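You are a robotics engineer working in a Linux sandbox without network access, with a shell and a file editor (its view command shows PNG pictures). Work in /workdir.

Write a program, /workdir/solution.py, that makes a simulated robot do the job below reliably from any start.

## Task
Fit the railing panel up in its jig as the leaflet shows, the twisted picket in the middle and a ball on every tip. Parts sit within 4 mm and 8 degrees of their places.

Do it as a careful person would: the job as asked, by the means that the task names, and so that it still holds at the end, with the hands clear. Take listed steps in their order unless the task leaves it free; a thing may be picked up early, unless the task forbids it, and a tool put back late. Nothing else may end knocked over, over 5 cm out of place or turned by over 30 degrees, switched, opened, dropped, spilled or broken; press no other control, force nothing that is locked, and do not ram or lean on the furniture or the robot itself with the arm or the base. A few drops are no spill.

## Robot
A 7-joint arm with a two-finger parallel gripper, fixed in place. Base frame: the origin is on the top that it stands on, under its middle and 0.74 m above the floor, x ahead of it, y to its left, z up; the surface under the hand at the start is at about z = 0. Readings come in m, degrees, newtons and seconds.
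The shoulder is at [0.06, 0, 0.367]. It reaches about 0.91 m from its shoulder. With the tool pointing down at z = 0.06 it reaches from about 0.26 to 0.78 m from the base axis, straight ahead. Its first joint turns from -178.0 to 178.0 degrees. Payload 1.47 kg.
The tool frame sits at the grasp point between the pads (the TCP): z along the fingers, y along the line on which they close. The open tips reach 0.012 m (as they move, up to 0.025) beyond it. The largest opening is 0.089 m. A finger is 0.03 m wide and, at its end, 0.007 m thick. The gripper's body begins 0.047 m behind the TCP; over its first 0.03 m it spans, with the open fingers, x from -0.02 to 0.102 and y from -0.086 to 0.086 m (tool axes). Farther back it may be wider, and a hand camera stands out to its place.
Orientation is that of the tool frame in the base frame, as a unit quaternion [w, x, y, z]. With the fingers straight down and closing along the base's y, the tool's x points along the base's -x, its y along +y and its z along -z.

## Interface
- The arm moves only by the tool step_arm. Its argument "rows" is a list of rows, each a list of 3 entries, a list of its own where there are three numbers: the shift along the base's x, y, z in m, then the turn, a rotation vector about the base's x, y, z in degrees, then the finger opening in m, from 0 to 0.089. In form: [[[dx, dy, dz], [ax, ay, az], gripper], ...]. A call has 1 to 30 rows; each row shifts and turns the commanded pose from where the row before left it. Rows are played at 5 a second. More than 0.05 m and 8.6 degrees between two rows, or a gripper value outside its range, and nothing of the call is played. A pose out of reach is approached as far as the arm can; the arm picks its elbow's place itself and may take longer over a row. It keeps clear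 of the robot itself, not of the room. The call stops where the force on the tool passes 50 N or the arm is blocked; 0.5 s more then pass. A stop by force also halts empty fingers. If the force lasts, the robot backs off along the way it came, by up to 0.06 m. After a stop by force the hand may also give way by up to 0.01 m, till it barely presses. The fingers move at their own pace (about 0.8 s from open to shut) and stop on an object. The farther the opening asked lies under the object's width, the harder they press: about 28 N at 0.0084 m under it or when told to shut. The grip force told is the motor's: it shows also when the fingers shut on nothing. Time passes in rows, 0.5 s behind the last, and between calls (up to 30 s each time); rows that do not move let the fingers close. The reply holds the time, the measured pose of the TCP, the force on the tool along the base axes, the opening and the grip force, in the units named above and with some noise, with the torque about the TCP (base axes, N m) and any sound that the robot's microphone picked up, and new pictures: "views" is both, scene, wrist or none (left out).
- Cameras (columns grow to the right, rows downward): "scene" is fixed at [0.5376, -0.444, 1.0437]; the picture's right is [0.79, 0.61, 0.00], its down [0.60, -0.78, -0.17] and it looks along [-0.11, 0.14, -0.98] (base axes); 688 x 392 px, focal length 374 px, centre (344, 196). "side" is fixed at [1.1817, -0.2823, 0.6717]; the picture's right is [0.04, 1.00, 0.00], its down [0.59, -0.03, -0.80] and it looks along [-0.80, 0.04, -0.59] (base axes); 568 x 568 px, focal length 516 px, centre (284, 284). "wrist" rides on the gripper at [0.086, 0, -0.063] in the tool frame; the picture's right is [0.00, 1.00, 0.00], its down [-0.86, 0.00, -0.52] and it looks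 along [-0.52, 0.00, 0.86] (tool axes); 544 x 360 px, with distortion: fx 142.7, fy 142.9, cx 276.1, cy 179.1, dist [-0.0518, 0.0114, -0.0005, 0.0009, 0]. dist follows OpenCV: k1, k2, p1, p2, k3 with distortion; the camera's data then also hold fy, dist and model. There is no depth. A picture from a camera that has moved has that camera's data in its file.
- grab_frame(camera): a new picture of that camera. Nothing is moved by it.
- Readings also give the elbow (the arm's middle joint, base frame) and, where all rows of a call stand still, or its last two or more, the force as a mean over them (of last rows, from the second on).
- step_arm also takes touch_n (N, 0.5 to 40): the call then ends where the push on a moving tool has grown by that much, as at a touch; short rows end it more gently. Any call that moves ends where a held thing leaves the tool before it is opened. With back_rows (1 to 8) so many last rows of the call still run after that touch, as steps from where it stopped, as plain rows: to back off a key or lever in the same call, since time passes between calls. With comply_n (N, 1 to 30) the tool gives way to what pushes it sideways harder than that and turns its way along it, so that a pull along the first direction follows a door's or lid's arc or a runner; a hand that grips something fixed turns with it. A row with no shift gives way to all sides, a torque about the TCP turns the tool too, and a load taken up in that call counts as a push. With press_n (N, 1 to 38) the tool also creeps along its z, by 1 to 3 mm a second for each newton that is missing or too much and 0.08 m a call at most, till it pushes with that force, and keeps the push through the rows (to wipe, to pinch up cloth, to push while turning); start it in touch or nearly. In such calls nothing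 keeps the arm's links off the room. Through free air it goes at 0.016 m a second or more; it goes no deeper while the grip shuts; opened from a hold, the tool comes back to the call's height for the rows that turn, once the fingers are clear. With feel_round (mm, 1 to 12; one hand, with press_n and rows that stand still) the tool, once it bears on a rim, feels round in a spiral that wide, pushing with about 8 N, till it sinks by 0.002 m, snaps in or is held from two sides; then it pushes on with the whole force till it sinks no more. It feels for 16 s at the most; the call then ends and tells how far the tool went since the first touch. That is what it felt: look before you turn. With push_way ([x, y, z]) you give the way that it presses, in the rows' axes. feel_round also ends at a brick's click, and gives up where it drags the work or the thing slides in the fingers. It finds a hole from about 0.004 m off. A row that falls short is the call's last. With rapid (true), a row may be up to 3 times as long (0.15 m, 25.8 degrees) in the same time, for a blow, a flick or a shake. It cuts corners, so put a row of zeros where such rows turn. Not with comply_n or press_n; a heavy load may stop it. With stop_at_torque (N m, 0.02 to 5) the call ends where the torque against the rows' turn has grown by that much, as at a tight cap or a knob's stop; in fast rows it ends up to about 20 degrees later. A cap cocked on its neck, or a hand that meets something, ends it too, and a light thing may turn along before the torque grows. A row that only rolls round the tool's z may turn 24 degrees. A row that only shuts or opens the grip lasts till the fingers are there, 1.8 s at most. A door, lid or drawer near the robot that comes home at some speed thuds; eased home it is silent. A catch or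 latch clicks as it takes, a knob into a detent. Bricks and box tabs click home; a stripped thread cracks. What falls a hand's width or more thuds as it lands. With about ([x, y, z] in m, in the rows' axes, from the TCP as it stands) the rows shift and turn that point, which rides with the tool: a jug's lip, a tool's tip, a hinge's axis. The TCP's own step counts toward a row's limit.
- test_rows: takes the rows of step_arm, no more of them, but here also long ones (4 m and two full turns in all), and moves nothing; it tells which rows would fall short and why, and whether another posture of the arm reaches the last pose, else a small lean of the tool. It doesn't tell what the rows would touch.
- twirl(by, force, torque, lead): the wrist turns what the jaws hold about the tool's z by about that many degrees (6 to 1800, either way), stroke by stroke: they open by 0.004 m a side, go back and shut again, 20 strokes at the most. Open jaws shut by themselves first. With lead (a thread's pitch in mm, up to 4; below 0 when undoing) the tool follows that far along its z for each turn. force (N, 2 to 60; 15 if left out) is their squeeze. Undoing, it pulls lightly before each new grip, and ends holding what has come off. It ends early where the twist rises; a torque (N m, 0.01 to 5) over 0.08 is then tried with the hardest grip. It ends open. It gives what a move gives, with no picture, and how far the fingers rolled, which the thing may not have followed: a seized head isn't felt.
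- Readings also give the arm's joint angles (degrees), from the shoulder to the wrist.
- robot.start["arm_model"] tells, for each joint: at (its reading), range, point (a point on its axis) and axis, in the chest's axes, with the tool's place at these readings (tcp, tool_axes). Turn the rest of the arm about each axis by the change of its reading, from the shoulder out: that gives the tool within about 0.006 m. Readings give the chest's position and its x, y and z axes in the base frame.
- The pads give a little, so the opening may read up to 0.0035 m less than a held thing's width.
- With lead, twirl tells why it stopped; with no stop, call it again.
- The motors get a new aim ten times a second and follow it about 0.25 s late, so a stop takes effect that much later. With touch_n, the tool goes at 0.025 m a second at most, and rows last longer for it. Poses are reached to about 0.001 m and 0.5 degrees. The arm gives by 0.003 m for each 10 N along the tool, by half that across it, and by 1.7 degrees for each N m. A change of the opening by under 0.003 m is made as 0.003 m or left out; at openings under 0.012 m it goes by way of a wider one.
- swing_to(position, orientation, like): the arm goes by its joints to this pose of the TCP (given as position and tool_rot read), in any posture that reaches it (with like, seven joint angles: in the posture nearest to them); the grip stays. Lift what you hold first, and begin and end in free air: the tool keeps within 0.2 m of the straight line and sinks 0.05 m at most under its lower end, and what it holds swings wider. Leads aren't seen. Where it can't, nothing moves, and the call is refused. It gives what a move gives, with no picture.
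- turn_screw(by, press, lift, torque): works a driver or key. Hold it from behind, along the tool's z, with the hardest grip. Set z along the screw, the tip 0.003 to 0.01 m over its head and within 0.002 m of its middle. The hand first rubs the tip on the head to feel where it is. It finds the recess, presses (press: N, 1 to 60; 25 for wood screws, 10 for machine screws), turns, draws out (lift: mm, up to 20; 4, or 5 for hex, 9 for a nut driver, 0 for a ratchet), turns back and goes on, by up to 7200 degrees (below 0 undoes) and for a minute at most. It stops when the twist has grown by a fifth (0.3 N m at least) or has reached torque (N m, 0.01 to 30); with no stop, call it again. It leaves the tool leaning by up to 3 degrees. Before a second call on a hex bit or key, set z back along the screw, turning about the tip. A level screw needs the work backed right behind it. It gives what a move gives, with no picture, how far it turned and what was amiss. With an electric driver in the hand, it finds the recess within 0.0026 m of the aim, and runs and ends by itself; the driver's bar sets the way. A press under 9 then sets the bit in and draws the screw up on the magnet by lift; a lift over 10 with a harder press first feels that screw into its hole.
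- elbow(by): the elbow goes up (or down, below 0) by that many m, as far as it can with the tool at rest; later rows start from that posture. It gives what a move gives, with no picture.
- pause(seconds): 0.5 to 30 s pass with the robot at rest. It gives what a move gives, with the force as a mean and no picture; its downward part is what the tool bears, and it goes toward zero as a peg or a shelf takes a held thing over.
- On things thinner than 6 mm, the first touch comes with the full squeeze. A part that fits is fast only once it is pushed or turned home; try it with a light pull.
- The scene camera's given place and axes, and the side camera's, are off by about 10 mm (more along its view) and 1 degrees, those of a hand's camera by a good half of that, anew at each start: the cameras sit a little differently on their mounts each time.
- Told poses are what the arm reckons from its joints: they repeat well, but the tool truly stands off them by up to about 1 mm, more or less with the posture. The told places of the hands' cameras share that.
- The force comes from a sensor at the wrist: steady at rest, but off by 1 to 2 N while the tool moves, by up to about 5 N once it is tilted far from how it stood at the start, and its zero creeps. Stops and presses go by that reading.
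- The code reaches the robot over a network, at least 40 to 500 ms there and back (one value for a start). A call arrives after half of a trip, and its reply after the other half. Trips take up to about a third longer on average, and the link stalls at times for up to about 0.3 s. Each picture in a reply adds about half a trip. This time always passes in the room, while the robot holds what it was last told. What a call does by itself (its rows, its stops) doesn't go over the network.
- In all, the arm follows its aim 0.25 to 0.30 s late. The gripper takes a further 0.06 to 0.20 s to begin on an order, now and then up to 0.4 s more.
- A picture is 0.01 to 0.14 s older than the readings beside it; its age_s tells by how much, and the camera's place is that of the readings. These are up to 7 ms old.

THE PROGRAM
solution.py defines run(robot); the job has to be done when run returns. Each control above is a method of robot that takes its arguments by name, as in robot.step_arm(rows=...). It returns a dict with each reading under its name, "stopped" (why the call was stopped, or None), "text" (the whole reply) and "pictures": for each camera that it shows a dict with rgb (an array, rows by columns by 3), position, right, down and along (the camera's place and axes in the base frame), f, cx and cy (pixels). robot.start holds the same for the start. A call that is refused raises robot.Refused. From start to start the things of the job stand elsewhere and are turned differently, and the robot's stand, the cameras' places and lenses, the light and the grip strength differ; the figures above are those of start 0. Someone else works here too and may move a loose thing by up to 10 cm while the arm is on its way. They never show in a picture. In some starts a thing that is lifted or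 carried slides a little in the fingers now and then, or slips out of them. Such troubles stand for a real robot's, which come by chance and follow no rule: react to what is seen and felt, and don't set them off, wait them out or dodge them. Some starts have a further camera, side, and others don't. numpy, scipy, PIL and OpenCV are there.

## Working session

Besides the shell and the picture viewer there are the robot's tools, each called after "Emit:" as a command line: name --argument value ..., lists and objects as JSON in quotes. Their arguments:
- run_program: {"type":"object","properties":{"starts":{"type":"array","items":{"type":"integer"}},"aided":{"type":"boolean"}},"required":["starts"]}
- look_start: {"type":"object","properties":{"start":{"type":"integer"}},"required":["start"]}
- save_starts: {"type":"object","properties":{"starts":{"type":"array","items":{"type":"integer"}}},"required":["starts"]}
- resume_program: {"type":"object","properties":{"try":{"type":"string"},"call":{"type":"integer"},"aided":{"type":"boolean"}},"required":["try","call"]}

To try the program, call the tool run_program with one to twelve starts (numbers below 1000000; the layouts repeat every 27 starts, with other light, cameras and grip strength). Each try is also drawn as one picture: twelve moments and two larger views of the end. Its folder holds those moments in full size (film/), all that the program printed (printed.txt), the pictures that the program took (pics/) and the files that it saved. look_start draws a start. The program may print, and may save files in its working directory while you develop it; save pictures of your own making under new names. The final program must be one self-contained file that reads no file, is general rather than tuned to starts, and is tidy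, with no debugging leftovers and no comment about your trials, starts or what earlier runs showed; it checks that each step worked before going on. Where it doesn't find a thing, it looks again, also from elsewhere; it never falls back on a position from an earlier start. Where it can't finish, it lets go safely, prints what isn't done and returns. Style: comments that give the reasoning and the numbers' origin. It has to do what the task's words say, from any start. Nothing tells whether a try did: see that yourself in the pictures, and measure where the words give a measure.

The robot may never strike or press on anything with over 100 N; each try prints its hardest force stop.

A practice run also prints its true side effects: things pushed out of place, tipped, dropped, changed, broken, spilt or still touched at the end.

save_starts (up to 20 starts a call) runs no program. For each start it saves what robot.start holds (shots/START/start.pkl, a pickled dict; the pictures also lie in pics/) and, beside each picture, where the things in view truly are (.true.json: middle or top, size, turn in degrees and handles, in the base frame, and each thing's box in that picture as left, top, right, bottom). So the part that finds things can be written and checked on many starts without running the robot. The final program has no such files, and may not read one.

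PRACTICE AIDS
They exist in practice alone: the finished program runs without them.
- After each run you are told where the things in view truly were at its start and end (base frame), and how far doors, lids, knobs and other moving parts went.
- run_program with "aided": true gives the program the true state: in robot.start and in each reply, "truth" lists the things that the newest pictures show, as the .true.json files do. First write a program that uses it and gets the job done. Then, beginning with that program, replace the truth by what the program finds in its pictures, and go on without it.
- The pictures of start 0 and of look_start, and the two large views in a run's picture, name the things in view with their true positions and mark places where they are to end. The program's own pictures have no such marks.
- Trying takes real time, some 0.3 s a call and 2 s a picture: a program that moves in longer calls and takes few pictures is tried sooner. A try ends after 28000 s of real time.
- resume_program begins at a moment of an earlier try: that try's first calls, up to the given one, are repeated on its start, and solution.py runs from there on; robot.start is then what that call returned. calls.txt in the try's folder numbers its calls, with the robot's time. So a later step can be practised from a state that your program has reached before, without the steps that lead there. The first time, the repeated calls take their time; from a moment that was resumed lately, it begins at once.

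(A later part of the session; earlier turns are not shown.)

```bash
cd /workdir; sed -i 's/| sed .s\/; the commanded/| grep -v "FETCH.*cost [0-9] \\|FETCH.*cost [1-7][0-9] .*l[0-4][0-9]\\?$\\|ROUND.*kept 0 of 0; missing 0\\|^Trying again: stopped in row [0-9]*: the held"&/' dev/show.sh; cat dev/show.sh; for s in 0 10 23; do dev/show.sh 029_start$s; echo; done
```

```text
#!/bin/bash
# show.sh run : the log without routine lines
f=/workdir/runs/$1/dbg.txt
grep -v "   track 0.[6-9]\|   track 1.0\|   width\|   inplace 0.[5-9]\|   inplace 1\|   held 0.[6-9]\|insert (0, 0) dz -\?[0-3]\.\|fit_round (0, 0) dz -[6-9]\.\|fit_round (0, 0) dz -1[0-9]\|set_down  dz -\?[0-2]\." $f | grep -v "FETCH.*cost [0-9] \|FETCH.*cost [1-7][0-9] .*l[0-4][0-9]\?$\|ROUND.*kept 0 of 0; missing 0\|^Trying again: stopped in row [0-9]*: the held"| sed 's/; the commanded pose is now the measured one//; s/  */ /g' | cut -c1-${2:-170}
[c13 v5] jig [ 430.1 -263.9 0.4] 0.23 mount [ 7.4 0.8 -5.2]
[c56 v21] track 0.39 d [-1.7 0.6 0.6] err[-1.9 0.9 0.7] tilt 0
[c64 v21] LAID 0s large[ 530 -164 35] 1.00
[c78 v24] LAID 0s shoe[ 570 -364 5] 1.00
[c94 v28] insert (0, 0) dz 34.1 [ 560 -265 200] y0 l1
[c99 v28] insert (1, 0) dz 34.4 [ 563 -265 200] y0 l1
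[c104 v28] insert (-1, 0) dz 33.5 [ 557 -266 199] y0 l1
[c109 v28] insert (0, 1) dz 33.0 [ 561 -262 199] y-0 l1
[c114 v28] insert (0, -1) dz 32.9 [ 560 -268 199] y0 l1
[c120 v28] insert (2, 0) dz 32.6 [ 566 -266 198] y0 l1
[c126 v28] insert (-2, 0) dz 31.5 [ 557 -265 197] y-0 l1
[c135 v29] insert (0, 0) dz 33.3 [ 559 -265 198] y0 l2
[c141 v29] insert (1, 0) dz 33.4 [ 562 -266 198] y0 l1
[c147 v29] insert (-1, 0) dz 32.7 [ 557 -265 197] y0 l1
[c152 v29] insert (0, 1) dz 32.5 [ 558 -261 197] y-0 l2
[c157 v29] insert (0, -1) dz 32.2 [ 559 -266 197] y0 l2
[c162 v29] insert (2, 0) dz 32.4 [ 565 -265 197] y-0 l1
[c167 v29] insert (-2, 0) dz 32.1 [ 556 -265 197] y-0 l1
[c175 v30] insert (0, 0) dz 33.2 [ 560 -264 198] y0 l2
[c181 v30] insert (1, 0) dz 32.7 [ 562 -264 197] y0 l2
[c187 v30] insert (-1, 0) dz 32.6 [ 558 -264 197] y-0 l2
[c192 v30] insert (0, 1) dz 32.4 [ 560 -262 197] y-0 l2
[c198 v30] insert (0, -1) dz 32.3 [ 559 -268 197] y0 l2
[c204 v30] insert (2, 0) dz 32.2 [ 564 -264 196] y0 l2
[c208 v30] insert (-2, 0) dz 32.3 [ 554 -266 197] y-0 l2
Trying again: the end post does not go in
[c218 v31] NOT IN PLACE 0.14 end post [ 0.3 -2.6 -0.3]
[c220 v32] NOT IN PLACE 0.11 end post [-0.9 -0.1 -0.1]
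[c233 v40] ROUND 7s kept 12 of 12; missing 0; end p[ 73 -337 20](z0.19 h4) 0.87
[c234 v40] FETCH t=436 end p[ 73 -337 20](z0.19 h4) 0.87 cost 18 [ 73 -337 33] y4 l8
[c245 v43] set_down dz 6.0 [ 53 -345 29] y-30 l20
[c247 v43] LAID 0s end p[ 50 -344 11](z0.00 h-30) 1.00
Trying again: out of reach, approached as far as the arm can
Trying again: out of reach, approached as far as the arm can
Trying again: out of reach, approached as far as the arm can
Trying again: out of reach, approached as far as the arm can
Trying again: out of reach, approached as far as the arm can
Trying again: out of reach, approached as far as the arm can
Trying again: out of reach, approached as far as the arm can
Trying again: out of reach, approached as far as the arm can
Trying again: out of reach, approached as far as the arm can
Trying again: out of reach, approached as far as the arm can
Trying again: out of reach, approached as far as the arm can
Trying again: out of reach, approached as far as the arm can
Trying again: out of reach, approached as far as the arm can
Trying again: out of reach, approached as far as the arm can
Trying again: out of reach, approached as far as the arm can
Trying again: out of reach, approached as far as the arm can
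Trying again: out of reach, approached as far as the arm can
Trying again: out of reach, approached as far as the arm can
Trying again: out of reach, approached as far as the arm can
Trying again: out of reach, approached as far as the arm can
Trying again: out of reach, approached as far as the arm can
Trying again: out of reach, approached as far as the arm can
Trying again: out of reach, approached as far as the arm can
Trying again: out of reach, approached as far as the arm can
Trying again: out of reach, approached as far as the arm can
Trying again: out of reach, approached as far as the arm can
Trying again: out of reach, approached as far as the arm can
Trying again: out of reach, approached as far as the arm can
Trying again: out of reach, approached as far as the arm can
Trying again: out of reach, approached as far as the arm can
Trying again: out of reach, approached as far as the arm can
Trying again: out of reach, approached as far as the arm can
Trying again: out of reach, approached as far as the arm can
Trying again: out of reach, approached as far as the arm can
Trying again: out of reach, approached as far as the arm can
Trying again: out of reach, approached as far as the arm can
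Trying again: out of reach, approached as far as the arm can
Trying again: out of reach, approached as far as the arm can
Trying again: out of reach, approached as far as the arm can
Trying again: out of reach, approached as far as the arm can
Trying again: out of reach, approached as far as the arm can
Trying again: out of reach, approached as far as the arm can
Trying again: out of reach, approached as far as the arm can
Trying again: out of reach, approached as far as the arm can
Trying again: out of reach, approached as far as the arm can
Trying again: out of reach, approached as far as the arm can
Trying again: out of reach, approached as far as the arm can
Trying again: out of reach, approached as far as the arm can
Trying again: out of reach, approached as far as the arm can
Trying again: out of reach, approached as far as the arm can
Trying again: out of reach, approached as far as the arm can
Trying again: out of reach, approached as far as the arm can
Trying again: out of reach, approached as far as the arm can
Trying again: out of reach, approached as far as the arm can
Trying again: out of reach, approached as far as the arm can
Not fitted: end post, plain picket, twisted picket, plain picket, shoe, shoe, flat rail, large ball, large ball, small ball, small ball, small ball
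[c359 v43] END t=606 cpu=40

[c13 v5] jig [ 428.7 -264.3 -0.7] 0.15 mount [ 5.7 3.4 -9.3]
[c33 v13] UNSEEN large ball finial [0.761, -0.315, 0.026] -19.0 0
[c59 v21] track 0.46 d [-0.4 1.6 0. ] err[ 1.2 -5.9 -10.2] tilt 0
[c67 v21] LAID 0s large[ 489 -164 17](z0.17 h30) 1.00
[c68 v21] FETCH t=156 large[ 489 -164 17](z0.17 h30) 1.00 cost 12 [ 488 -165 26] y30 l55
[c74 v24] track 0.56 d [ 0.8 -0.2 0. ] err[-10.8 -6.9 -10.1] tilt 0
[c80 v24] set_down dz -6.1 [ 501 -169 28] y30 l-25
[c82 v24] LAID 0s large[ 509 -164 33] 1.00
[c98 v27] LAID 0s shoe[ 548 -365 4] 1.00
[c172 v44] track 0.53 d [ 0.2 -1.1 0. ] err[-0.1 0.1 1.1] tilt 0
[c211 v54] track 0.09 d [0.9 1.9 0. ] err[ 50.9 -23.2 -1.9] tilt 0
Trying again: the shoe is not where it was
[c226 v62] ROUND 6s kept 6 of 7; missing 0; shoe[ 499 -338 3] 0.97; large[ 502 -169 17](z0.17 h-159) 0.68
[c243 v66] fit_round (0, 0) dz -50.0 [ 494 -265 164] y39 l3
[c266 v71] fit_round (0, 0) dz -4.2 [ 363 -264 212] y138 l11
[c273 v71] fit_round (1, 0) dz -50.2 [ 366 -264 166] y61 l11
[c274 v71] TEXT step_arm heard: thud
[c302 v80] track 0.58 d [-0.3 -0.2 0.2] err[-2.7 -0.8 -1.2] tilt 80
[c311 v80] LAID 0s large[ 489 -164 17](z0.17 h30) 1.00
[c312 v80] FETCH t=637 large[ 489 -164 17](z0.17 h30) 1.00 cost 12 [ 488 -165 26] y30 l55
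Trying again: the fingers met something beside the large ball
[c340 v90] ROUND 5s kept 4 of 4; missing 0; large[ 489 -166 18](z0.17 h41) 0.65
[c356 v93] LAID 0s large[ 489 -164 17](z0.17 h30) 1.00
[c357 v93] FETCH t=724 large[ 489 -164 17](z0.17 h30) 1.00 cost 12 [ 488 -165 26] y30 l55
[c358 v93] TEXT step_arm the upper arm leant on something, up to 33 N
[c358 v93] STOP step_arm stopped in row 29: the arm was blocked (upper arm on something outside); the commanded pose is now t
Trying again: stopped in row 29: the arm was blocked (upper arm on something outside)
[c359 v93] TEXT step_arm the upper arm leant on something, up to 9 N
[c381 v101] ROUND 1s kept 5 of 5; missing 0; 
[c397 v104] LAID 0s large[ 489 -164 17](z0.17 h30) 1.00
[c398 v104] FETCH t=804 large[ 489 -164 17](z0.17 h30) 1.00 cost 12 [ 488 -165 26] y30 l55
[c417 v107] LAID 0s large[ 509 -144 33] 1.00
[c426 v110] track 0.31 d [-1. -0.1 0.3] err[-2.7 0.3 -0.9] tilt 0
[c441 v112] NOT IN PLACE 0.37 large ball [ 0.2 -0.2 -0.1]
[c444 v113] inplace 0.45 large ball [0.1 0.6 0.1]
[c451 v116] track 0.44 d [-1.2 0.7 0.4] err[-2.6 0.1 -0.9] tilt 0
[c483 v122] fit_round (0, 0) dz -4.4 [ 364 -265 218] y138 l0
[c490 v122] fit_round (1, 0) dz -14.2 [ 365 -266 208] y74 l0
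[c546 v132] fit_round (0, 0) dz -4.5 [ 495 -267 213] y138 l8
[c553 v132] fit_round (1, 0) dz -4.4 [ 497 -266 213] y138 l8
[c562 v132] fit_round (-1, 0) dz -4.6 [ 494 -266 213] y138 l8
[c572 v132] fit_round (0, 1) dz -14.2 [ 495 -266 203] y100 l8
[c579 v134] NOT IN PLACE 0.34 large ball [ 0.4 -0.6 -0.2]
[c581 v135] inplace 0.44 large ball [0.3 0.7 0.3]
The panel is fitted up.
[c591 v139] END t=1206 cpu=54

[c13 v5] jig [ 429.5 -264. -0.8] 0.09 mount [-1.7 -0.5 -1. ]
[c29 v13] UNSEEN plain picket [0.17, -0.174, 0.094] 0.0 0
[c29 v13] UNSEEN large ball finial [0.78, -0.294, 0.026] -22.0 0
[c57 v21] track 0.49 d [-0.4 0.5 -0. ] err[ 1.1 -8. -9.3] tilt 0
[c66 v21] LAID 0s large[ 590 -144 18](z0.17 h120) 1.00
[c75 v24] track 0.45 d [ 0.8 -0.1 -0. ] err[ 8.7 -12.6 -8.9] tilt 0
[c83 v24] set_down dz -7.4 [ 569 -133 29] y90 l-25
[c85 v24] LAID 0s large[ 570 -124 34] 1.00
[c102 v27] LAID 0s shoe[ 569 -364 5] 1.00
[c119 v30] LAID 0s small[ 650 -124 12](z0.00 h90) 1.00
[c138 v33] LAID 0s small[610 -84 29] 1.00
[c139 v33] FETCH t=316 end p[ 171 -325 99] 0.87 cost 96 [ 170 -325 165] y-0 l0
[c196 v47] insert (0, 0) dz 6.8 [ 359 -264 169] y-0 l35
[c204 v49] track 0.54 d [-0.2 -1.6 0.1] err[-0.9 -0.4 1.7] tilt 0
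[c206 v50] track 0.51 d [ 0.9 -1. 0.1] err[0.2 0.2 1.7] tilt 0
[c208 v51] track 0.46 d [ 1. -1.7 0.5] err[ 0.2 -0.5 2.1] tilt 0
[c261 v62] fit_round (0, 0) dz -4.7 [ 496 -265 209] y29 l4
[c264 v62] fit_round (0, 0) dz -4.6 [ 497 -267 209] y29 l4
[c267 v62] fit_round (0, 0) dz -4.4 [ 498 -267 209] y29 l4
[c274 v62] fit_round (1, 0) dz -4.7 [ 498 -266 209] y31 l4
[c277 v62] fit_round (1, 0) dz -4.7 [ 498 -265 209] y32 l4
[c280 v62] fit_round (1, 0) dz -4.6 [ 499 -266 209] y33 l4
[c289 v62] fit_round (-1, 0) dz -1.9 [ 493 -264 212] y138 l4
[c299 v62] fit_round (0, 1) dz -49.7 [ 494 -262 164] y114 l4
[c300 v62] TEXT step_arm heard: thud
[c320 v67] fit_round (0, 0) dz -1.5 [ 365 -263 213] y138 l3
[c329 v67] fit_round (1, 0) dz -1.7 [ 366 -263 213] y138 l4
[c338 v67] fit_round (-1, 0) dz -3.2 [ 363 -264 212] y138 l3
[c345 v67] fit_round (0, 1) dz -9.6 [ 365 -262 205] y104 l3
[c346 v67] TEXT step_arm heard: thud
[c373 v74] track 0.59 d [-1. -0.9 -0. ] err[-0.3 -4.2 9.3] tilt 79
[c374 v75] track 0.38 d [-1.6 0.8 0. ] err[-1.9 -3.4 9.3] tilt 79
Trying again: the fingers met something beside the large ball
[c390 v83] ROUND 5s kept 4 of 4; missing 1; 
[c390 v83] UNSEEN large ball finial [0.569, -0.121, 0.017] -15.0 79
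[c400 v86] track 0.54 d [-1.1 0.1 0.7] err[-2.1 0.5 0.5] tilt 0
[c431 v96] ROUND 4s kept 3 of 3; missing 1; 
[c431 v96] UNSEEN large ball finial [0.569, -0.121, 0.017] -15.0 79
[c445 v104] ROUND 4s kept 3 of 3; missing 1; 
[c445 v104] UNSEEN large ball finial [0.569, -0.121, 0.017] -15.0 79
[c457 v112] ROUND 5s kept 3 of 3; missing 0; large[ 567 -113 18](z0.17 h84) 0.71
[c461 v113] track 0.57 d [-0.2 1.4 0. ] err[-3.3 1.7 -0.1] tilt 79
[c462 v114] track 0.59 d [ 1.5 -1. 0.1] err[-1.7 0.8 -0. ] tilt 79
[c465 v115] track 0.56 d [-0.3 0. -0. ] err[-1.9 0.8 -0.1] tilt 79
[c473 v115] LAID 0s large[ 570 -124 18](z0.17 h60) 1.00
[c477 v116] track 0.57 d [-1. -0.6 -0.1] err[ 0.4 -1. -0.2] tilt 79
[c478 v117] track 0.47 d [ 3.5 1.1 -0.1] err[ 3.6 0.3 -0.3] tilt 79
[c481 v118] track 0.48 d [ 0.8 1.7 -0.1] err[ 4.6 1.9 -0.4] tilt 79
[c489 v118] LAID 0s large[ 570 -124 34] 1.00
[c494 v119] track 0.06 d [ 1.3 0.5 -0. ] err[-26.1 -19.8 9.3] tilt 79
Trying again: the large ball is not where it was
[c509 v127] ROUND 7s kept 2 of 3; missing 1; large[ 592 -107 19](z0.17 h-120) 0.64
[c509 v127] UNSEEN small ball finial [0.623, -0.074, 0.02] -120.0 0
[c519 v130] track 0.59 d [-0.5 -1.9 -0.1] err[-3.3 -0. -0.3] tilt 79
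[c528 v130] LAID 0s large[ 590 -104 18](z0.17 h120) 1.00
[c530 v130] TEXT step_arm the upper arm leant on something, up to 154 N
[c530 v130] STOP step_arm stopped in row 9: the arm was blocked (upper arm on something outside); the commanded pose is now th
Trying again: stopped in row 9: the arm was blocked (upper arm on something outside)
[c554 v138] ROUND 5s kept 2 of 3; missing 1; small[628 -69 29] 0.96
[c554 v138] UNSEEN large ball finial [0.592, -0.112, 0.017] 177.0 79
[c566 v146] ROUND 5s kept 3 of 3; missing 1; 
[c566 v146] UNSEEN large ball finial [0.592, -0.112, 0.017] 177.0 79
[c579 v154] ROUND 5s kept 3 of 3; missing 1; 
[c579 v154] UNSEEN large ball finial [0.592, -0.112, 0.017] 177.0 79
[c593 v162] ROUND 4s kept 3 of 3; missing 1; 
[c593 v162] UNSEEN large ball finial [0.592, -0.112, 0.017] 177.0 79
Not fitted: large ball, small ball, small ball, small ball
[c595 v162] END t=1404 cpu=84
```

```bash
cd /workdir; dev/show.sh 029_start3 150
```

```text
[c12 v5] jig [ 429.6 -264.7 0.4] 0.16 mount [ 7.4 -0.6 -7.7]
[c66 v21] LAID 0s large[ 529 -165 35] 1.00
[c139 v40] held 0.58 d [-0.4 -0.4 -2.5] [ 0.1 -0.2 0.3] err[-0. -1.1 6.9] tilt 1
[c145 v40] insert (0, 0) dz 5.6 [ 428 -265 169] y0 l42
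[c181 v49] STOP step_arm stopped in row 4: the held thing left the tool
[c197 v57] ROUND 1s kept 7 of 7; missing 0; shoe[ 574 -408 5] 1.00
[c214 v61] fit_round (0, 0) dz -50.9 [ 495 -264 161] y60 l3
[c215 v61] TEXT step_arm heard: thud
[c233 v66] fit_round (0, 0) dz -49.6 [ 366 -264 165] y52 l9
[c241 v68] track 0.45 holes 0.26 roll -0 d [ 0.2 0.8 -3.5] err[ 0.6 0.8 -3.4] tilt 39
Trying again: the flat rail is not where it was
[c257 v76] ROUND 6s kept 5 of 5; missing 0; flat [ 346 -472 11](z0.78 h175) 0.71
Trying again: the fingers met something beside the flat rail
[c282 v86] ROUND 6s kept 5 of 5; missing 0; flat [ 346 -471 12](z0.78 h176) 0.63
[c284 v86] RAKE [ 361 -479 47] y176 l0
[c307 v96] ROUND 7s kept 5 of 5; missing 0; flat [ 284 -469 12](z0.81 h176) 0.51
[c310 v97] track 0.41 holes 0.30 roll 18 d [-0.7 0.7 -4.1] err[-0.3 0.7 -2.5] tilt 33
[c311 v98] track 0.39 holes 0.29 roll 36 d [0.8 0.4 6.2] err[0.5 1.1 3.7] tilt 33
[c314 v99] track 0.59 holes 0.43 roll -36 d [ 0.6 -1. -0.8] err[1.1 0.2 2.9] tilt 33
[c316 v99] STOP step_arm stopped in row 4: the held thing left the tool
[c335 v107] ROUND 6s kept 5 of 5; missing 0; flat [ 285 -457 15] 0.83
[c359 v115] track 0.50 d [-1.1 -0. 0.6] err[-1.4 0.4 1.2] tilt 0
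[c384 v120] track 0.46 d [0.2 0.5 0.7] err[-1. -0.2 0.8] tilt 0
[c407 v125] STOP step_arm stopped in row 4: the held thing left the tool
[c422 v133] ROUND 2s kept 2 of 2; missing 0; small[ 559 -121 30] 0.98
[c480 v146] TEXT step_arm heard: thud, thud
[c480 v146] STOP step_arm stopped in row 15: the held thing left the tool
[c484 v147] NOT IN PLACE 0.10 small ball [-0.1 0.2 0.1]
[c486 v148] NOT IN PLACE 0.11 small ball [-0.6 0.5 0.4]
[c505 v157] track 0.58 d [-0.6 0. -0.1] err[4.6 1.6 1.4] tilt 90
[c511 v159] track 0.52 d [-1.1 -0.4 0.2] err[3.4 0.9 1.5] tilt 90
[c521 v159] LAID 0s small[ 609 -124 13](z0.00 h120) 1.00
[c524 v159] TEXT step_arm the upper arm leant on something, up to 158 N
[c524 v159] STOP step_arm stopped in row 4: the arm was blocked (upper arm on something outside); the commanded pose is now th
Trying again: stopped in row 4: the arm was blocked (upper arm on something outside)
[c537 v160] NOT IN PLACE 0.09 small ball [-0.2 0.4 0.1]
[c539 v161] NOT IN PLACE 0.14 small ball [0.5 0.5 0.4]
[c542 v162] TEXT step_arm the upper arm leant on something, up to 108 N
[c542 v162] STOP step_arm stopped in row 3: the arm was blocked (upper arm on something outside); the commanded pose is now th
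Trying again: stopped in row 3: the arm was blocked (upper arm on something outside)
[c555 v163] NOT IN PLACE 0.07 small ball [-0.2 0.1 0. ]
[c557 v164] NOT IN PLACE 0.15 small ball [0.5 0.5 0.5]
[c562 v165] TEXT step_arm the upper arm leant on something, up to 54 N
[c562 v165] STOP step_arm stopped in row 5: the arm was blocked (upper arm on something outside); the commanded pose is now th
Trying again: stopped in row 5: the arm was blocked (upper arm on something outside)
[c566 v166] NOT IN PLACE 0.09 small ball [ 0.1 -0.4 -0.1]
[c568 v167] NOT IN PLACE 0.13 small ball [1. 1.1 0.8]
Trying again: out of reach, approached as far as the arm can
[c590 v170] NOT IN PLACE 0.09 small ball [ 0. -0. -0.1]
[c592 v171] NOT IN PLACE 0.13 small ball [0.7 1. 0.6]
[c596 v172] TEXT step_arm the upper arm leant on something, up to 35 N
[c596 v172] STOP step_arm stopped in row 3: the arm was blocked (upper arm on something outside); the commanded pose is now th
Trying again: stopped in row 3: the arm was blocked (upper arm on something outside)
[c609 v173] NOT IN PLACE 0.11 small ball [-0. 0.2 0.1]
[c611 v174] NOT IN PLACE 0.11 small ball [ 0.2 -0.2 -0.1]
[c616 v175] TEXT step_arm the upper arm leant on something, up to 34 N
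[c616 v175] STOP step_arm stopped in row 4: the arm was blocked (upper arm on something outside); the commanded pose is now th
Trying again: stopped in row 4: the arm was blocked (upper arm on something outside)
[c620 v176] NOT IN PLACE 0.10 small ball [-0.5 -0. 0. ]
[c622 v177] NOT IN PLACE 0.13 small ball [-1.3 0.5 0.4]
Trying again: out of reach, approached as far as the arm can
[c644 v180] NOT IN PLACE 0.08 small ball [-0.4 0.1 0.1]
[c646 v181] NOT IN PLACE 0.12 small ball [0.6 0.5 0.4]
[c649 v182] TEXT step_arm the upper arm leant on something, up to 42 N
[c649 v182] STOP step_arm stopped in row 3: the arm was blocked (upper arm on something outside); the commanded pose is now th
Trying again: stopped in row 3: the arm was blocked (upper arm on something outside)
[c662 v183] NOT IN PLACE 0.08 small ball [-0. 0.1 -0. ]
[c664 v184] NOT IN PLACE 0.14 small ball [0.4 0.7 0.5]
[c669 v185] TEXT step_arm the upper arm leant on something, up to 43 N
[c669 v185] STOP step_arm stopped in row 4: the arm was blocked (upper arm on something outside); the commanded pose is now th
Trying again: stopped in row 4: the arm was blocked (upper arm on something outside)
[c673 v186] NOT IN PLACE 0.09 small ball [0.1 0.4 0.1]
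[c675 v187] NOT IN PLACE 0.14 small ball [0.5 0.4 0.3]
Trying again: out of reach, approached as far as the arm can
[c697 v190] NOT IN PLACE 0.08 small ball [-1.1 0.1 0. ]
[c699 v191] NOT IN PLACE 0.12 small ball [ 0.7 -0. -0.1]
[c702 v192] TEXT step_arm the upper arm leant on something, up to 37 N
[c702 v192] STOP step_arm stopped in row 3: the arm was blocked (upper arm on something outside); the commanded pose is now th
Trying again: stopped in row 3: the arm was blocked (upper arm on something outside)
[c715 v193] NOT IN PLACE 0.08 small ball [-0.4 0.1 0. ]
[c717 v194] NOT IN PLACE 0.12 small ball [-0.1 0.4 0.3]
[c722 v195] TEXT step_arm the upper arm leant on something, up to 36 N
[c722 v195] STOP step_arm stopped in row 4: the arm was blocked (upper arm on something outside); the commanded pose is now th
Trying again: stopped in row 4: the arm was blocked (upper arm on something outside)
[c726 v196] NOT IN PLACE 0.09 small ball [0.5 0.4 0. ]
[c728 v197] NOT IN PLACE 0.12 small ball [0.2 0.8 0.7]
Trying again: out of reach, approached as far as the arm can
[c750 v200] NOT IN PLACE 0.08 small ball [-0.3 0. 0. ]
[c752 v201] NOT IN PLACE 0.12 small ball [0. 0.4 0.2]
[c756 v202] TEXT step_arm the upper arm leant on something, up to 36 N
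[c756 v202] STOP step_arm stopped in row 3: the arm was blocked (upper arm on something outside); the commanded pose is now th
Trying again: stopped in row 3: the arm was blocked (upper arm on something outside)
[c769 v203] NOT IN PLACE 0.10 small ball [-0.6 0.2 0. ]
[c771 v204] NOT IN PLACE 0.11 small ball [-0. 0.5 0.5]
[c776 v205] TEXT step_arm the upper arm leant on something, up to 34 N
[c776 v205] STOP step_arm stopped in row 5: the arm was blocked (upper arm on something outside); the commanded pose is now th
Trying again: stopped in row 5: the arm was blocked (upper arm on something outside)
[c789 v206] NOT IN PLACE 0.10 small ball [0.8 0.3 0.1]
[c791 v207] NOT IN PLACE 0.12 small ball [0.8 0.7 0.5]
Trying again: out of reach, approached as far as the arm can
[c813 v210] NOT IN PLACE 0.08 small ball [-0.4 0.3 0. ]
[c815 v211] NOT IN PLACE 0.14 small ball [1. 1.2 0.9]
[c818 v212] TEXT step_arm the upper arm leant on something, up to 26 N
[c818 v212] STOP step_arm stopped in row 3: the arm was blocked (upper arm on something outside); the commanded pose is now th
Trying again: stopped in row 3: the arm was blocked (upper arm on something outside)
[c831 v213] NOT IN PLACE 0.09 small ball [-1.4 0. 0. ]
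[c833 v214] NOT IN PLACE 0.14 small ball [0.9 1.4 1. ]
[c838 v215] TEXT step_arm the upper arm leant on something, up to 59 N
[c838 v215] STOP step_arm stopped in row 5: the arm was blocked (upper arm on something outside); the commanded pose is now th
Trying again: stopped in row 5: the arm was blocked (upper arm on something outside)
[c842 v216] NOT IN PLACE 0.11 small ball [0.1 0.3 0.1]
[c844 v217] NOT IN PLACE 0.14 small ball [0.4 0.7 0.6]
Trying again: out of reach, approached as far as the arm can
[c866 v220] NOT IN PLACE 0.07 small ball [0.1 1.1 0.3]
[c868 v221] NOT IN PLACE 0.12 small ball [0.7 1.1 0.7]
[c871 v222] TEXT step_arm the upper arm leant on something, up to 44 N
[c871 v222] STOP step_arm stopped in row 3: the arm was blocked (upper arm on something outside); the commanded pose is now th
Trying again: stopped in row 3: the arm was blocked (upper arm on something outside)
[c884 v223] NOT IN PLACE 0.09 small ball [0.2 0.3 0. ]
[c886 v224] NOT IN PLACE 0.11 small ball [0.1 0.7 0.5]
[c891 v225] TEXT step_arm the upper arm leant on something, up to 61 N
[c891 v225] STOP step_arm stopped in row 5: the arm was blocked (upper arm on something outside); the commanded pose is now th
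Trying again: stopped in row 5: the arm was blocked (upper arm on something outside)
[c892 v225] TEXT step_arm the upper arm leant on something, up to 17 N
[c893 v225] TEXT step_arm the upper arm leant on something, up to 18 N
[c893 v225] STOP step_arm stopped in row 7: the arm was blocked (upper arm on something outside); the commanded pose is now th
Trying again: stopped in row 7: the arm was blocked (upper arm on something outside)
[c894 v225] TEXT step_arm the upper arm leant on something, up to 11 N
[c906 v226] NOT IN PLACE 0.09 small ball [-1.2 0.5 0.1]
[c908 v227] NOT IN PLACE 0.14 small ball [0.5 0.4 0.3]
Trying again: out of reach, approached as far as the arm can
[c930 v230] NOT IN PLACE 0.08 small ball [-1. 0.2 0.1]
[c932 v231] NOT IN PLACE 0.11 small ball [0.6 0.1 0.2]
[c935 v232] TEXT step_arm the upper arm leant on something, up to 50 N
[c935 v232] STOP step_arm stopped in row 3: the arm was blocked (upper arm on something outside); the commanded pose is now th
Trying again: stopped in row 3: the arm was blocked (upper arm on something outside)
[c948 v233] NOT IN PLACE 0.10 small ball [0.7 0.4 0.1]
[c950 v234] NOT IN PLACE 0.15 small ball [0.7 0.8 0.5]
[c955 v235] TEXT step_arm the upper arm leant on something, up to 38 N
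[c955 v235] STOP step_arm stopped in row 5: the arm was blocked (upper arm on something outside); the commanded pose is now th
Trying again: stopped in row 5: the arm was blocked (upper arm on something outside)
[c968 v236] NOT IN PLACE 0.10 small ball [ 0.4 -0.3 0. ]
[c970 v237] NOT IN PLACE 0.13 small ball [0.5 0.5 0.4]
Trying again: out of reach, approached as far as the arm can
[c992 v240] NOT IN PLACE 0.08 small ball [0.5 0.2 0.1]
[c994 v241] NOT IN PLACE 0.13 small ball [0.8 1.1 0.7]
[c998 v242] TEXT step_arm the upper arm leant on something, up to 44 N
[c998 v242] STOP step_arm stopped in row 3: the arm was blocked (upper arm on something outside); the commanded pose is now th
Trying again: stopped in row 3: the arm was blocked (upper arm on something outside)
[c1011 v243] NOT IN PLACE 0.09 small ball [0.7 0.2 0.1]
[c1013 v244] NOT IN PLACE 0.13 small ball [0.6 0.6 0.5]
[c1018 v245] TEXT step_arm the upper arm leant on something, up to 32 N
[c1018 v245] STOP step_arm stopped in row 5: the arm was blocked (upper arm on something outside); the commanded pose is now th
Trying again: stopped in row 5: the arm was blocked (upper arm on something outside)
[c1022 v246] NOT IN PLACE 0.09 small ball [ 0.6 -0.1 0.1]
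[c1024 v247] NOT IN PLACE 0.12 small ball [0.6 0.3 0.2]
Trying again: out of reach, approached as far as the arm can
[c1046 v250] NOT IN PLACE 0.09 small ball [-0.1 0.3 0. ]
[c1048 v251] NOT IN PLACE 0.14 small ball [0.7 0.6 0.5]
[c1051 v252] TEXT step_arm the upper arm leant on something, up to 30 N
[c1051 v252] STOP step_arm stopped in row 3: the arm was blocked (upper arm on something outside); the commanded pose is now th
Trying again: stopped in row 3: the arm was blocked (upper arm on something outside)
[c1064 v253] NOT IN PLACE 0.11 small ball [-0.3 0.3 0.1]
[c1066 v254] NOT IN PLACE 0.12 small ball [-0.2 0.4 0.3]
[c1071 v255] TEXT step_arm the upper arm leant on something, up to 40 N
[c1071 v255] STOP step_arm stopped in row 5: the arm was blocked (upper arm on something outside); the commanded pose is now th
Trying again: stopped in row 5: the arm was blocked (upper arm on something outside)
[c1075 v256] NOT IN PLACE 0.09 small ball [-0.5 0.2 0. ]
[c1077 v257] NOT IN PLACE 0.13 small ball [0.8 0.5 0.5]
Trying again: out of reach, approached as far as the arm can
[c1099 v260] NOT IN PLACE 0.11 small ball [ 0.4 -0.3 0. ]
[c1101 v261] NOT IN PLACE 0.14 small ball [0.2 0.5 0.4]
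[c1104 v262] TEXT step_arm the upper arm leant on something, up to 33 N
[c1104 v262] STOP step_arm stopped in row 3: the arm was blocked (upper arm on something outside); the commanded pose is now th
Trying again: stopped in row 3: the arm was blocked (upper arm on something outside)
[c1117 v263] NOT IN PLACE 0.10 small ball [-0.9 0.1 0. ]
[c1119 v264] NOT IN PLACE 0.16 small ball [0.4 0.2 0.3]
[c1124 v265] TEXT step_arm the upper arm leant on something, up to 60 N
[c1124 v265] STOP step_arm stopped in row 5: the arm was blocked (upper arm on something outside); the commanded pose is now th
Trying again: stopped in row 5: the arm was blocked (upper arm on something outside)
[c1125 v265] TEXT step_arm the upper arm leant on something, up to 8 N
[c1128 v266] NOT IN PLACE 0.09 small ball [-0.8 -0.1 -0.1]
[c1130 v267] NOT IN PLACE 0.15 small ball [0.8 1.2 0.8]
Trying again: out of reach, approached as far as the arm can
[c1152 v270] NOT IN PLACE 0.07 small ball [1. 0.4 0.1]
[c1154 v271] NOT IN PLACE 0.12 small ball [-0.2 0.5 0.3]
[c1158 v272] TEXT step_arm the upper arm leant on something, up to 30 N
[c1158 v272] STOP step_arm stopped in row 3: the arm was blocked (upper arm on something outside); the commanded pose is now th
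Trying again: stopped in row 3: the arm was blocked (upper arm on something outside)
[c1171 v273] NOT IN PLACE 0.09 small ball [-0.3 0.4 0.1]
[c1173 v274] NOT IN PLACE 0.12 small ball [0.3 0.3 0.2]
[c1178 v275] TEXT step_arm the upper arm leant on something, up to 31 N
[c1178 v275] STOP step_arm stopped in row 4: the arm was blocked (upper arm on something outside); the commanded pose is now th
Trying again: stopped in row 4: the arm was blocked (upper arm on something outside)
[c1182 v276] NOT IN PLACE 0.09 small ball [ 0.4 0.1 -0. ]
[c1184 v277] NOT IN PLACE 0.13 small ball [0.2 0.8 0.6]
Trying again: out of reach, approached as far as the arm can
Not fitted: small ball
[c1195 v279] END t=2211 cpu=88
```

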